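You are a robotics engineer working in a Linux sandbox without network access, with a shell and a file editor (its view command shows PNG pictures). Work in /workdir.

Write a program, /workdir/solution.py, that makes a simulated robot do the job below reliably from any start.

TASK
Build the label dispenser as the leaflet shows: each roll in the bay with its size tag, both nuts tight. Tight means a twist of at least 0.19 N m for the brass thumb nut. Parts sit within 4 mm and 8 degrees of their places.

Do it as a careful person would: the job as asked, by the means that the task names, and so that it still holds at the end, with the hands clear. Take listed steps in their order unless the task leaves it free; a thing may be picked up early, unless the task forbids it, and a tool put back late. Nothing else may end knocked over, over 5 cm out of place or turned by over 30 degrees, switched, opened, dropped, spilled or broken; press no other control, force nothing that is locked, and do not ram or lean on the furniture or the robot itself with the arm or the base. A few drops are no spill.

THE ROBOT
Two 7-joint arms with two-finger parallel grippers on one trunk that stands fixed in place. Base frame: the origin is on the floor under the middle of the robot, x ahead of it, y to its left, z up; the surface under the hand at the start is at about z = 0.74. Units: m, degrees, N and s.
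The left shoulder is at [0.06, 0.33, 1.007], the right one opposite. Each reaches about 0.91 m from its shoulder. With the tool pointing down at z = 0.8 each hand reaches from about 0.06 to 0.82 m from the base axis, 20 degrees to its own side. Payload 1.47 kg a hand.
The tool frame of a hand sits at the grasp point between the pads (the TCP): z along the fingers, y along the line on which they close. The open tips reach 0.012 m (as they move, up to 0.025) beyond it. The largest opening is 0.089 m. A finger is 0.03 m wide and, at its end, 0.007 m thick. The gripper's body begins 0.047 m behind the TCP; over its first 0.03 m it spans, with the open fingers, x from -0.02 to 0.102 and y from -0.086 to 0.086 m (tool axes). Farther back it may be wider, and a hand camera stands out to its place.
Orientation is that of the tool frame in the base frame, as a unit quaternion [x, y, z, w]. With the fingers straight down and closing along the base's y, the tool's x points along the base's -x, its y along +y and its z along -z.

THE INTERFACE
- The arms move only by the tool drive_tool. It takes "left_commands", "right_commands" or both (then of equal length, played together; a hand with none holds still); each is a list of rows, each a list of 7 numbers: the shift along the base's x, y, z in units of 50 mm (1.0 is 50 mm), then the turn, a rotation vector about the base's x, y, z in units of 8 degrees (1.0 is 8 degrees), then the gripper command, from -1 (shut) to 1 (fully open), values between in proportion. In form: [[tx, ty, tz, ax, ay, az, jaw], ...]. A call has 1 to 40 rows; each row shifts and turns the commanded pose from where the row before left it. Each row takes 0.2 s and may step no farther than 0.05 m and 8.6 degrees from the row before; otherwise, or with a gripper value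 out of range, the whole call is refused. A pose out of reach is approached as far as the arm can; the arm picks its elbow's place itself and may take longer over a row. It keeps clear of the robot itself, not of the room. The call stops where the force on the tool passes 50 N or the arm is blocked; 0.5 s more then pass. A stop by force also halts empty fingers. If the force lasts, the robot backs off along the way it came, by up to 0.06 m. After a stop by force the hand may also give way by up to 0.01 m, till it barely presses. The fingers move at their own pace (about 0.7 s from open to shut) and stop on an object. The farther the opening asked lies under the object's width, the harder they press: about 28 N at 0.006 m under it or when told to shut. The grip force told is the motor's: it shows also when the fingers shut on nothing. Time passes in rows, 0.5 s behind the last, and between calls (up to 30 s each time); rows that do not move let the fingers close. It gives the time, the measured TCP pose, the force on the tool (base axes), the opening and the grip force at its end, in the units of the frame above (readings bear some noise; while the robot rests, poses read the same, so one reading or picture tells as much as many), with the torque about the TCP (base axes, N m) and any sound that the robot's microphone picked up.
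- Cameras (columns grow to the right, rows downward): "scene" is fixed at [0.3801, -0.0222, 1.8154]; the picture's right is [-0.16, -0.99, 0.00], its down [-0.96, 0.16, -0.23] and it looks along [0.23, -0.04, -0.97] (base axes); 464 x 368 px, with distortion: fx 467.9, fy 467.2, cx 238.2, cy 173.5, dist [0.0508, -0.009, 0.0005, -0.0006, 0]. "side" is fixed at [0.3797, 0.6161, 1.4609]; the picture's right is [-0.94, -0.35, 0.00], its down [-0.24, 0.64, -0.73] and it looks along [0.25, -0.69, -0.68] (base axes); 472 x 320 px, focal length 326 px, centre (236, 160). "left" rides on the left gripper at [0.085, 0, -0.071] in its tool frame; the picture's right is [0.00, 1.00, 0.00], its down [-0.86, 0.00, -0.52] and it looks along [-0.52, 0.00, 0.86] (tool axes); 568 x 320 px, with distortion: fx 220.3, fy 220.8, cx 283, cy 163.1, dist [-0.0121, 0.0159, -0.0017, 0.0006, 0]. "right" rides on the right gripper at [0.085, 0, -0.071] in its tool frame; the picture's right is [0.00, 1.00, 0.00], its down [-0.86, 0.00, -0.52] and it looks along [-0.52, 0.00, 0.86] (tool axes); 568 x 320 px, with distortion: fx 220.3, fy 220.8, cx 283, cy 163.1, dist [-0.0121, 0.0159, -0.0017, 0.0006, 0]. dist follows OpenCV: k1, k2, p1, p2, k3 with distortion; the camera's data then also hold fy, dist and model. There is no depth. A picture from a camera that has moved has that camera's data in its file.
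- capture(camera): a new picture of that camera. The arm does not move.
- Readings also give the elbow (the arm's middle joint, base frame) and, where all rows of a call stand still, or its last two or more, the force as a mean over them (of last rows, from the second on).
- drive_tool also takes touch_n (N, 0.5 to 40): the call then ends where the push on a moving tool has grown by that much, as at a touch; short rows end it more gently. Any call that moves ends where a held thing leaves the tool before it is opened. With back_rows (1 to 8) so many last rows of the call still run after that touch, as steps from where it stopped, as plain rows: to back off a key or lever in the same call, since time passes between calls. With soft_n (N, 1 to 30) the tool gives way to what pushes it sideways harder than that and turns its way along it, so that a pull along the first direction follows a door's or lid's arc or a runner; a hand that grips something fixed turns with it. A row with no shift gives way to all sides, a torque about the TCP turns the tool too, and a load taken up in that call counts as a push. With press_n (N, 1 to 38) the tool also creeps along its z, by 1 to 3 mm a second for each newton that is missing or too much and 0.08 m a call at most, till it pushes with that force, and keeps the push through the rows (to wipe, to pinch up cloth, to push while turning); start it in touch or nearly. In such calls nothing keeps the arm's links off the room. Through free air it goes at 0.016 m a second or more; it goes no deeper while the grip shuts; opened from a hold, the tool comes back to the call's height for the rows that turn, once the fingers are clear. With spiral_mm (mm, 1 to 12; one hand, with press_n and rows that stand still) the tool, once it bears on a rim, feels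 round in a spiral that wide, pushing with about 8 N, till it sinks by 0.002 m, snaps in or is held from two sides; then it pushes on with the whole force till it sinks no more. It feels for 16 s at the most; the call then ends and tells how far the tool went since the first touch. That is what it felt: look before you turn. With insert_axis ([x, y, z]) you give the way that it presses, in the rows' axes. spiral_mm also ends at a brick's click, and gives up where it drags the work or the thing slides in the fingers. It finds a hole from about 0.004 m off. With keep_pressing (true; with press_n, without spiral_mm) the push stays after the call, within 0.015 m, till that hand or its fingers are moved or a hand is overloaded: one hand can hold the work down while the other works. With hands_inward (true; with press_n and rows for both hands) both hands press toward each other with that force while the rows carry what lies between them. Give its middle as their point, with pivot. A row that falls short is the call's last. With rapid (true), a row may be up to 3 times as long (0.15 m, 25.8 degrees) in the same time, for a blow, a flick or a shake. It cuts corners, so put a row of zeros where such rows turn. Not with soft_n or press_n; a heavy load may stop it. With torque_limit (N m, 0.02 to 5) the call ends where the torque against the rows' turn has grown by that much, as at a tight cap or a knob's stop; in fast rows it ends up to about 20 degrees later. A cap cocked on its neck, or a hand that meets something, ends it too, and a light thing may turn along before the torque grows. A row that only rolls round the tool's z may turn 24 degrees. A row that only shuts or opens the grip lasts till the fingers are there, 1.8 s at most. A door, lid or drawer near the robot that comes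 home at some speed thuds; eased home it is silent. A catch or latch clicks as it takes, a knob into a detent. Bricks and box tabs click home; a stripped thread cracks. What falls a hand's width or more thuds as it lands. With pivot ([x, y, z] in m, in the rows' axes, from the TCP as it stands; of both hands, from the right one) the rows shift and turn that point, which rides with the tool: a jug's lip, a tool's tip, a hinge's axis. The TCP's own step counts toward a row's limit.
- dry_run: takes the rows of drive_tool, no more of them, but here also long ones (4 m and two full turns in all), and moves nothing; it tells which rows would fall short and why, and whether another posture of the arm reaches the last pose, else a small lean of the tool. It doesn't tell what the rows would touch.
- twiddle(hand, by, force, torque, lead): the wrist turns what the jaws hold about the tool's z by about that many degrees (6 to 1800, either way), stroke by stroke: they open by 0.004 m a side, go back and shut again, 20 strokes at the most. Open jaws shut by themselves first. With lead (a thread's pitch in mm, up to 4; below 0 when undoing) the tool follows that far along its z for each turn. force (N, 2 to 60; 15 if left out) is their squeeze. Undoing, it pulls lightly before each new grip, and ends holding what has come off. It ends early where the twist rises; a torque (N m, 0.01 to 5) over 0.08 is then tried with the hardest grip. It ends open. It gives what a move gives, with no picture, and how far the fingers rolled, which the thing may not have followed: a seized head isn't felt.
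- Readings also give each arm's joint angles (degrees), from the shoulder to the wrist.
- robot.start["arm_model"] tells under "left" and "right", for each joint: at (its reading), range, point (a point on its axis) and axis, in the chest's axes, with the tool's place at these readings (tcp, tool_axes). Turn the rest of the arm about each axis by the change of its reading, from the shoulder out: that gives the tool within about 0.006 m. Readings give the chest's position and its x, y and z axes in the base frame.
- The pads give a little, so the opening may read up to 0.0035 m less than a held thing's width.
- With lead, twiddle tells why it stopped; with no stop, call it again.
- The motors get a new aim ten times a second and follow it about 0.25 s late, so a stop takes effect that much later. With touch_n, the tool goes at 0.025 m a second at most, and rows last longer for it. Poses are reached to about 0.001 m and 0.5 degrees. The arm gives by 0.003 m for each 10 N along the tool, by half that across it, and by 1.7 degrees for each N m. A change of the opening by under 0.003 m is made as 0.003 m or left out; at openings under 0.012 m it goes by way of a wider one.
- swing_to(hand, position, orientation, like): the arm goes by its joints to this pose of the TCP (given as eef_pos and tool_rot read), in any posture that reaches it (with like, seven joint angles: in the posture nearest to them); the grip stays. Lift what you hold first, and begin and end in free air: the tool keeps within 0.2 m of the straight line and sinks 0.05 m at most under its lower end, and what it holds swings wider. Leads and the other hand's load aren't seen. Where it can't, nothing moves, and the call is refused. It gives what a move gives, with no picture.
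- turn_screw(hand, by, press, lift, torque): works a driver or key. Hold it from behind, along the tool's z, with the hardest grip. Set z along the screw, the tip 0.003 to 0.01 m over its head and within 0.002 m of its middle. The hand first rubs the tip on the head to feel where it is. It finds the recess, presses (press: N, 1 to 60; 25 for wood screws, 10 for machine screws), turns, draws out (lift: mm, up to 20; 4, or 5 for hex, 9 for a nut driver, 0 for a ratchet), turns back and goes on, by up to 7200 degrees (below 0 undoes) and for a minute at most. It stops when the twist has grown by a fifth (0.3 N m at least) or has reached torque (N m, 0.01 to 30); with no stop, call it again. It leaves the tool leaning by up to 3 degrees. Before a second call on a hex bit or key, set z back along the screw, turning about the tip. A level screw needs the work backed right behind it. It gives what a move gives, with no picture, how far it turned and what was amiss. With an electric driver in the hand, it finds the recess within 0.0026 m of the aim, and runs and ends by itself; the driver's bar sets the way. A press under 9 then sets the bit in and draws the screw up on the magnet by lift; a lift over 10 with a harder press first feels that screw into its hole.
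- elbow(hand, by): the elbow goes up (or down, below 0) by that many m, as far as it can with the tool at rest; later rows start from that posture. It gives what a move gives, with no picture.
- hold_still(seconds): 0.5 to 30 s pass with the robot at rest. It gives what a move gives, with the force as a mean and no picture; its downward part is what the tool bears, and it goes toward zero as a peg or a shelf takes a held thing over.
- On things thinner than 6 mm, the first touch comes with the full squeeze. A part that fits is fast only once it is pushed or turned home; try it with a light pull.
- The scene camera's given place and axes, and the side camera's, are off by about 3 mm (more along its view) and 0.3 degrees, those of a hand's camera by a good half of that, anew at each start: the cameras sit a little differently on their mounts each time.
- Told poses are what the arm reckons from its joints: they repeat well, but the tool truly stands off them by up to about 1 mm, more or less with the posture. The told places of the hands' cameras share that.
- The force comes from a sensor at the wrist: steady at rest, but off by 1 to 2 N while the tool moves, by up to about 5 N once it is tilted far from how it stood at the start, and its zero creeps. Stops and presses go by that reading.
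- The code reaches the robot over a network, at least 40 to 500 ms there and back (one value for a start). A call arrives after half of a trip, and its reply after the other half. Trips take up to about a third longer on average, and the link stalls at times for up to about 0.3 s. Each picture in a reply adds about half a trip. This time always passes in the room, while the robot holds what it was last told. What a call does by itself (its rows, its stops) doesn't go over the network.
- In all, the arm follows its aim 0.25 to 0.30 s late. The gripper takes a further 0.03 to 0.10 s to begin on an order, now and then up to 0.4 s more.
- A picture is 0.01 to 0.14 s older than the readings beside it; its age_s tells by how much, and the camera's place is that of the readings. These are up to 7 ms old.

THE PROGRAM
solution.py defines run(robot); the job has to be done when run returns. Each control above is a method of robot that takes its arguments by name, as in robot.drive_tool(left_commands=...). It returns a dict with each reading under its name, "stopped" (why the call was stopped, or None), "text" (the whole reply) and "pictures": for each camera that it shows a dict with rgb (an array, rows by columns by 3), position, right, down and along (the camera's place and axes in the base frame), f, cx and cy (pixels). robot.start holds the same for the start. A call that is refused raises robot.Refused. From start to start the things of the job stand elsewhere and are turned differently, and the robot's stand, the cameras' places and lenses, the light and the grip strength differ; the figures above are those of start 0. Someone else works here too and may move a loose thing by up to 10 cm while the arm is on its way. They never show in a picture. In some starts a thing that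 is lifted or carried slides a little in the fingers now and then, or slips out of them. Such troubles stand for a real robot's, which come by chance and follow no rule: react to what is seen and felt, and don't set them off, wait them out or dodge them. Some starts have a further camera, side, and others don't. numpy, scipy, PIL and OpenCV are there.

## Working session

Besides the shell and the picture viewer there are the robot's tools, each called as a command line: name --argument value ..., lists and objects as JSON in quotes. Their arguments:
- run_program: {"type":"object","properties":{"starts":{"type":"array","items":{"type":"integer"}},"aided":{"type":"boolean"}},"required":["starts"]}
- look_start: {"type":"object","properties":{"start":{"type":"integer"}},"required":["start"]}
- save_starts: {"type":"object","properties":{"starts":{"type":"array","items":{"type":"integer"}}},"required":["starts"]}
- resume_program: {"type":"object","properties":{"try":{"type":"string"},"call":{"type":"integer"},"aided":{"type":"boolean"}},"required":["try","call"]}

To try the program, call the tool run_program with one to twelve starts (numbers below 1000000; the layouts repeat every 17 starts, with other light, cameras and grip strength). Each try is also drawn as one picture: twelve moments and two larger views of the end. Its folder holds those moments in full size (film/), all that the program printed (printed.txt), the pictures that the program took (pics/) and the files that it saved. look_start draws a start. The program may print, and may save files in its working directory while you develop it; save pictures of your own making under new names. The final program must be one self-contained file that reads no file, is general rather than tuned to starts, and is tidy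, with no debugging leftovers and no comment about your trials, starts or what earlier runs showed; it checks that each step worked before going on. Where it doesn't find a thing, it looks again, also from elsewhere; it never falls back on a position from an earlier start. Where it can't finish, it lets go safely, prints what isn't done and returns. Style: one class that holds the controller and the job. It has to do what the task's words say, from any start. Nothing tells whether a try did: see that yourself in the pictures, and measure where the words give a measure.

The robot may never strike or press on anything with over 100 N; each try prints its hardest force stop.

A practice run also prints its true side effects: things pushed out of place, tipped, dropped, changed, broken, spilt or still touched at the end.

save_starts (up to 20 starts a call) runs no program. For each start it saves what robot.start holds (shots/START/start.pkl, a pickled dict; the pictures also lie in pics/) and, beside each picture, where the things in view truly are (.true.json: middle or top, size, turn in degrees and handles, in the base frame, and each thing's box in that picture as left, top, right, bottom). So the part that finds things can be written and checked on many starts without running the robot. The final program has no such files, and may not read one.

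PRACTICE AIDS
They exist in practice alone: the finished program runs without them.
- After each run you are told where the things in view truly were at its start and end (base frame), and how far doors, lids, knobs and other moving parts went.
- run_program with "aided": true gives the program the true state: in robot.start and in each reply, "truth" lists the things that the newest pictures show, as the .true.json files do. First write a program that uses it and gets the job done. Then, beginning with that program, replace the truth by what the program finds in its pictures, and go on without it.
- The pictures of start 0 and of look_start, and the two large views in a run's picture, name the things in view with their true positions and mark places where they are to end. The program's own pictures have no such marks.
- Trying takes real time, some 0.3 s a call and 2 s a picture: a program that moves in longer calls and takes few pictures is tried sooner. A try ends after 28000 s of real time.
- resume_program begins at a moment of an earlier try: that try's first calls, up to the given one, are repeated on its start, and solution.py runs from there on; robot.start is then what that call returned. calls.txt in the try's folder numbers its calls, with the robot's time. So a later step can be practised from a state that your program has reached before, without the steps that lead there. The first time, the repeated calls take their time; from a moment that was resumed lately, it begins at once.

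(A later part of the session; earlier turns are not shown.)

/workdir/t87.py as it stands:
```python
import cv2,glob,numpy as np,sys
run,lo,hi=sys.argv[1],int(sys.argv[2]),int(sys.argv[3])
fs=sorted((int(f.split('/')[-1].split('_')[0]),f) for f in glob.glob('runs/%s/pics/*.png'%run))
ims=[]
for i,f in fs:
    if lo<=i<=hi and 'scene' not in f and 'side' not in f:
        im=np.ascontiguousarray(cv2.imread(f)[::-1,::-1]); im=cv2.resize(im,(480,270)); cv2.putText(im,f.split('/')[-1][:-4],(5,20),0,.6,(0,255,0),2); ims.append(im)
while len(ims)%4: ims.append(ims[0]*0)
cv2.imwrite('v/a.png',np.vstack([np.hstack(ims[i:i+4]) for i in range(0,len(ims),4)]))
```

View /workdir/v/a.png

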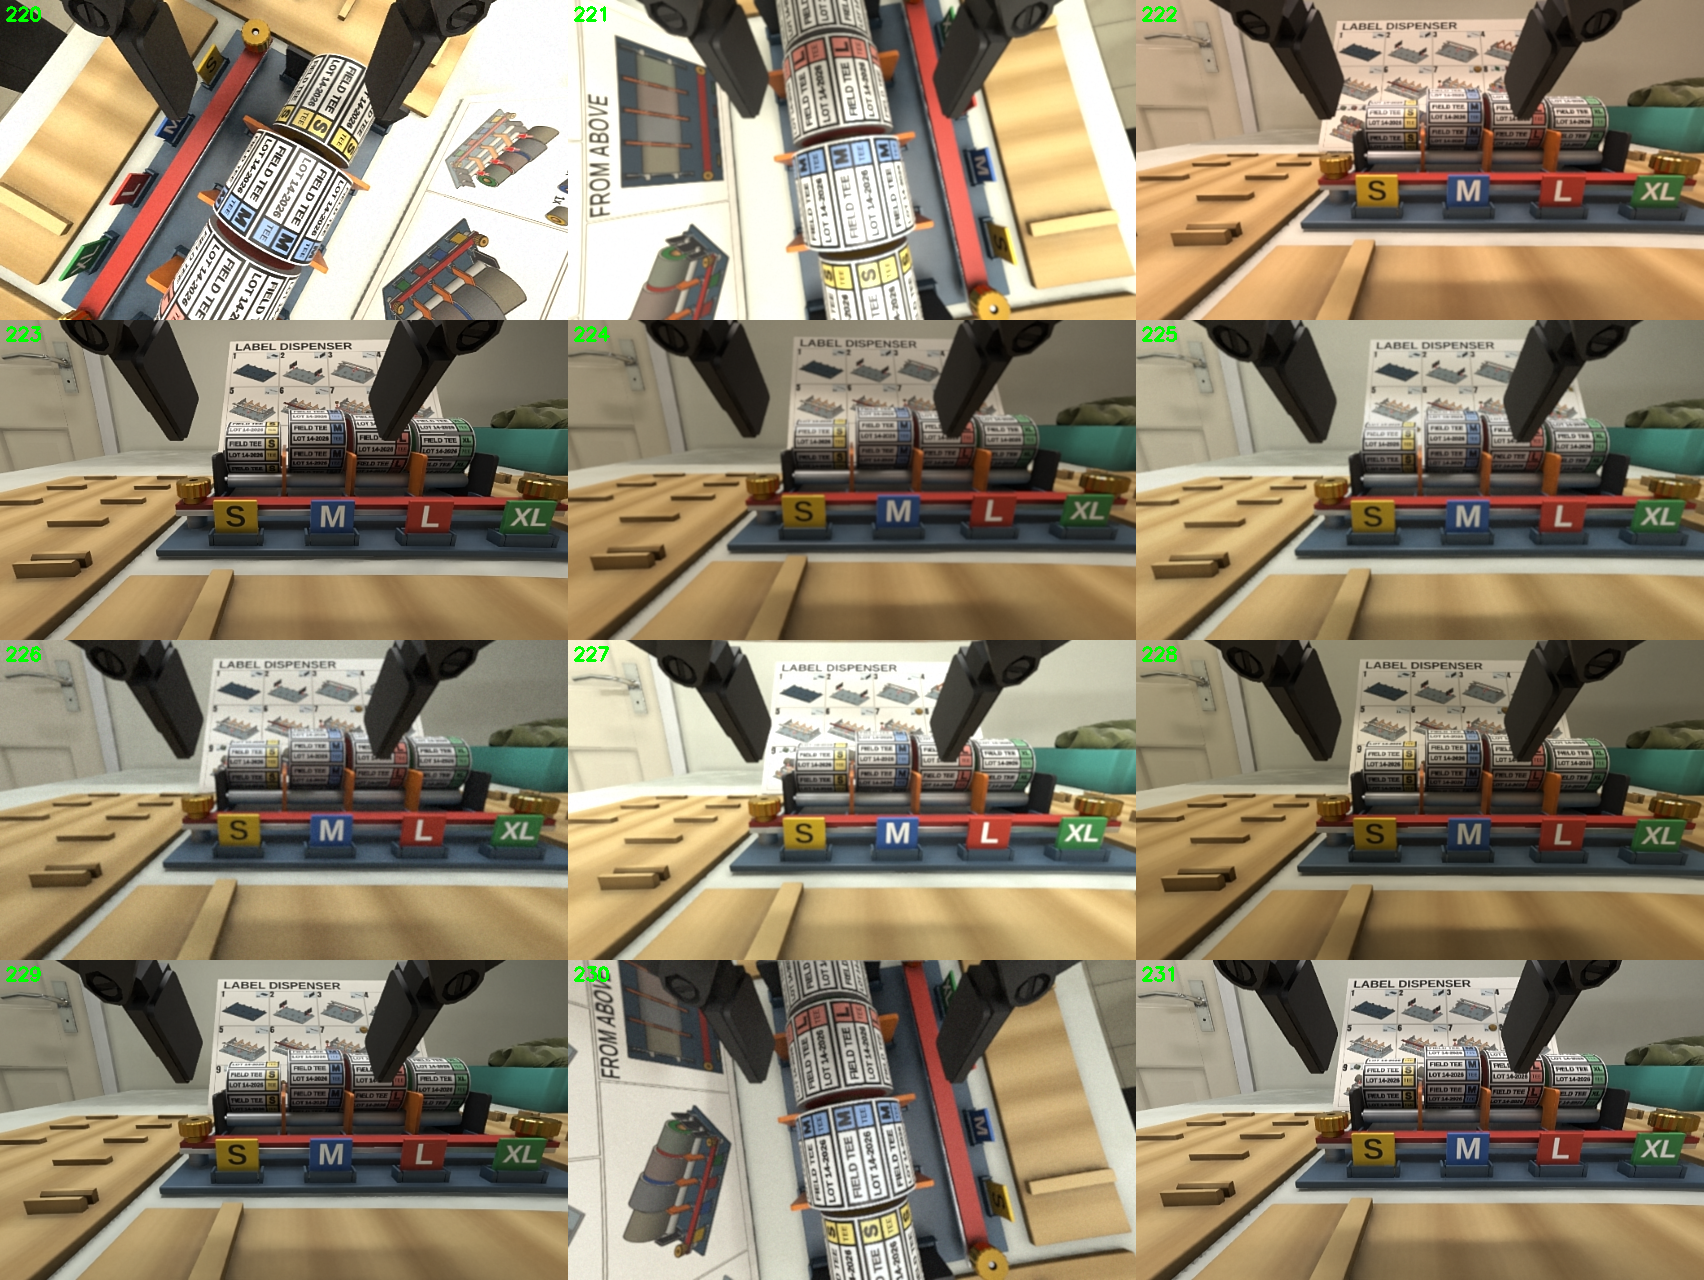

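```bash
cd /workdir && export OMP_NUM_THREADS=1; cat > t94.py <<'E'
import cv2,glob,numpy as np,sys
ims=[]
for r in ('220','221','230'):
    fs=sorted((int(f.split('/')[-1].split('_')[0]),f) for f in glob.glob('runs/037_start%s/pics/*.png'%r))
    for k in (-2,-5,-7):
        im=np.ascontiguousarray(cv2.imread(fs[k][1])[::-1,::-1]); cv2.putText(im,r+' %d'%fs[k][0],(5,20),0,.6,(0,255,0),2); ims.append(im)
cv2.imwrite('v/b.png',np.vstack([np.hstack(ims[i:i+3]) for i in range(0,len(ims),3)]))
E
python t94.py; ls runs/037_start231/pics/*.png | sed 's/.*\///;s/_.*//' | sort -n | head -90 | tr '\n' ' '; python t87.py 037_start231 45 215
```

```text
000 000 000 000 007 010 013 015 019 021 024 027 029 031 034 036 038 041 043 045 049 052 054 062 080 084 088 090 094 115 117 119 121 126 142 144 158 160 162 164 176 178 180 182 193 195 197 200 211 213 215 217 231 233 235 240 242 248 250 253 260 278 279 281 282 283 284 300 301 311 312 314 317 321 336 337 345 346 350 353 357 373 374 382 383 386 388 392 406 407 
```

View /workdir/v/b.png

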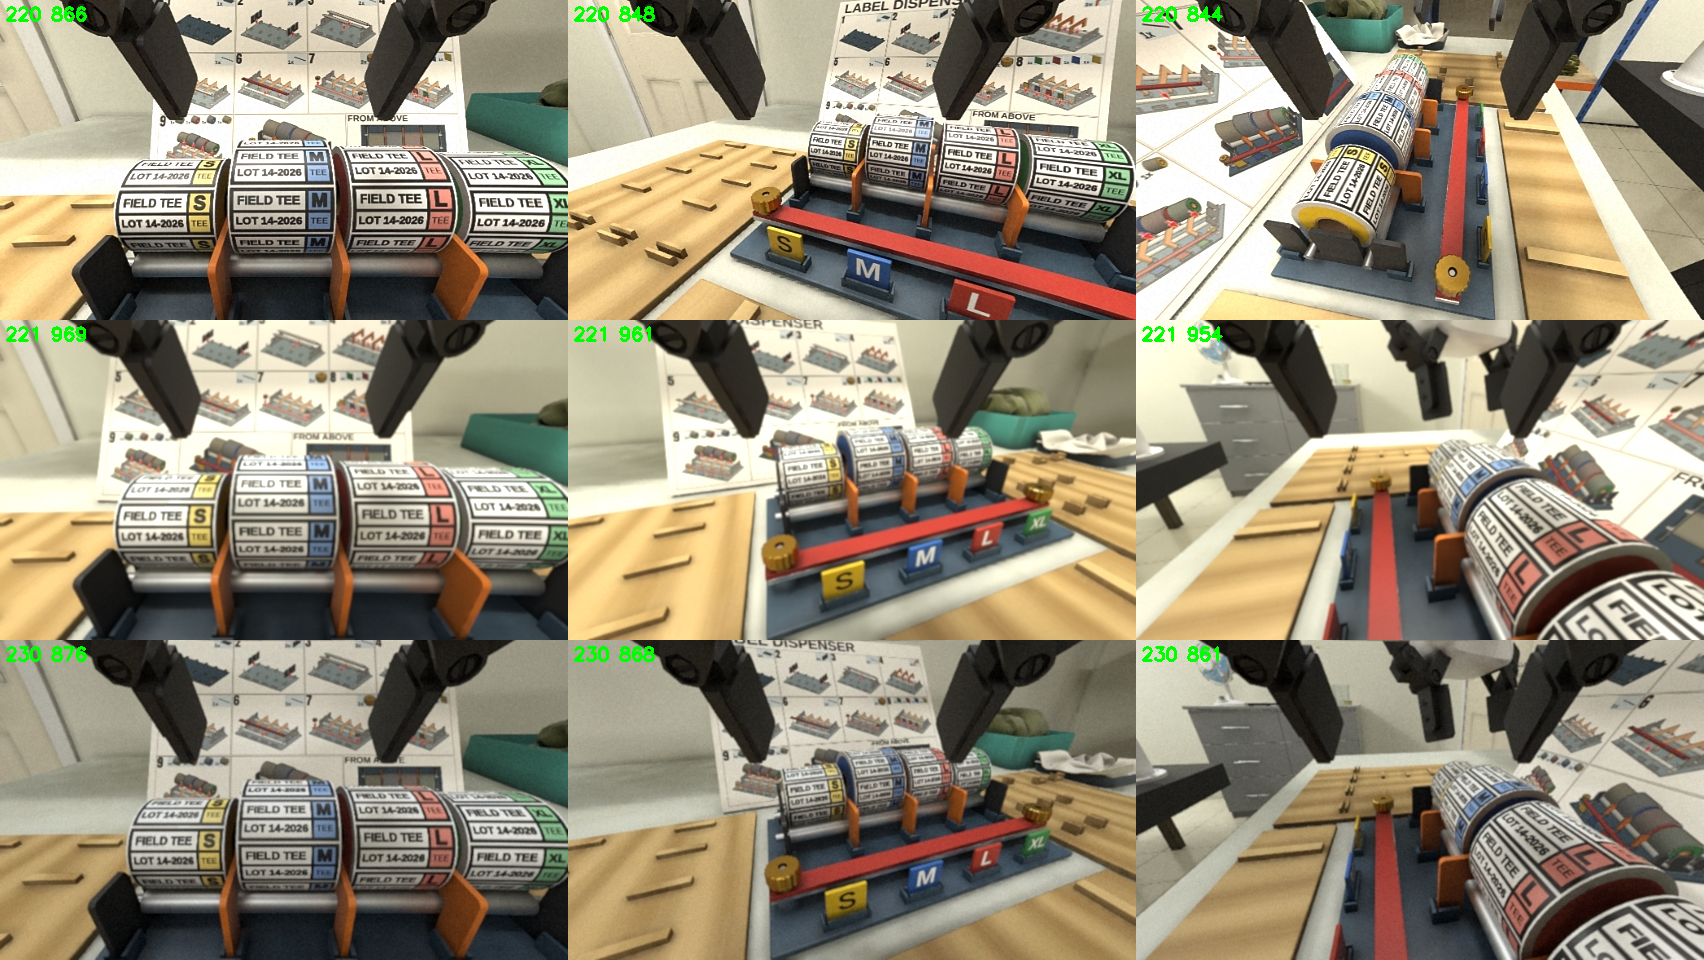

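View /workdir/v/a.png

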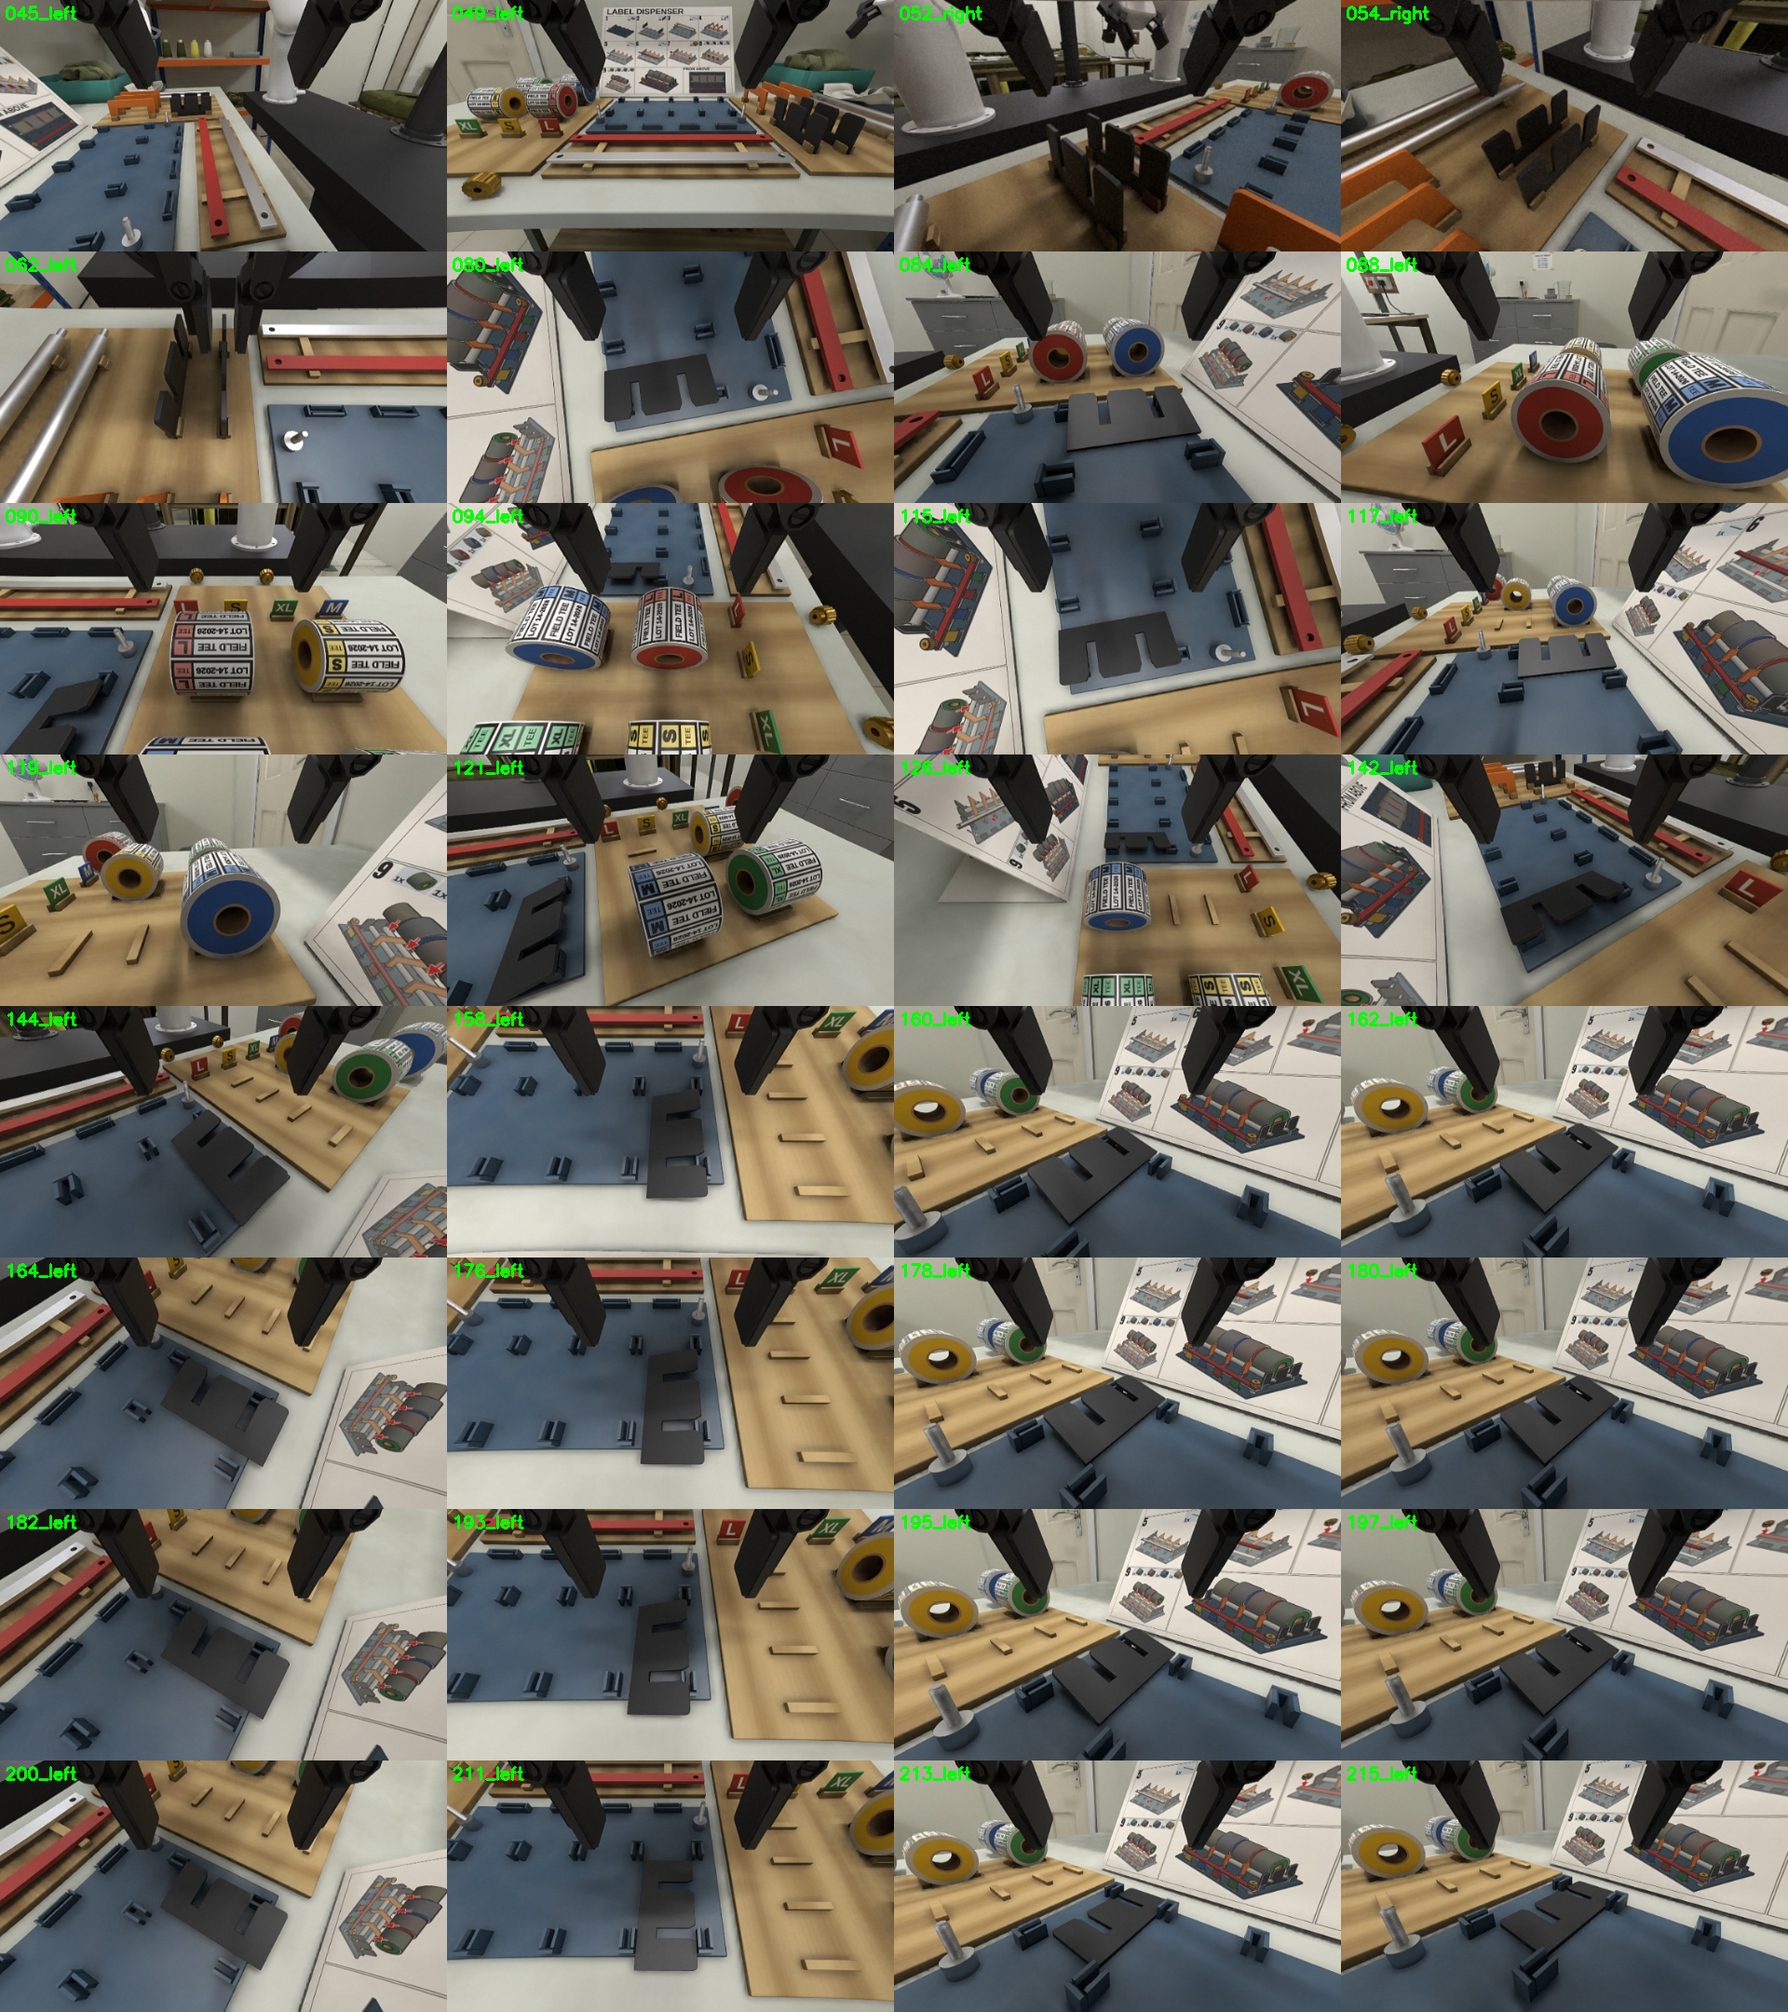

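```bash
cd /workdir && cmp solution.py sol_final3.py && echo same_as_validated && python3 -m py_compile solution.py && echo compiles && wc -l solution.py && grep -nE "open\(|pickle|truth|imwrite|np\.load|np\.save" solution.py | head; grep -nE "^class |^def run" solution.py
```

```text
same_as_validated
compiles
2282 solution.py
1032:class Setback(Exception):
1036:class Assembler:
2281:def run(robot):
```

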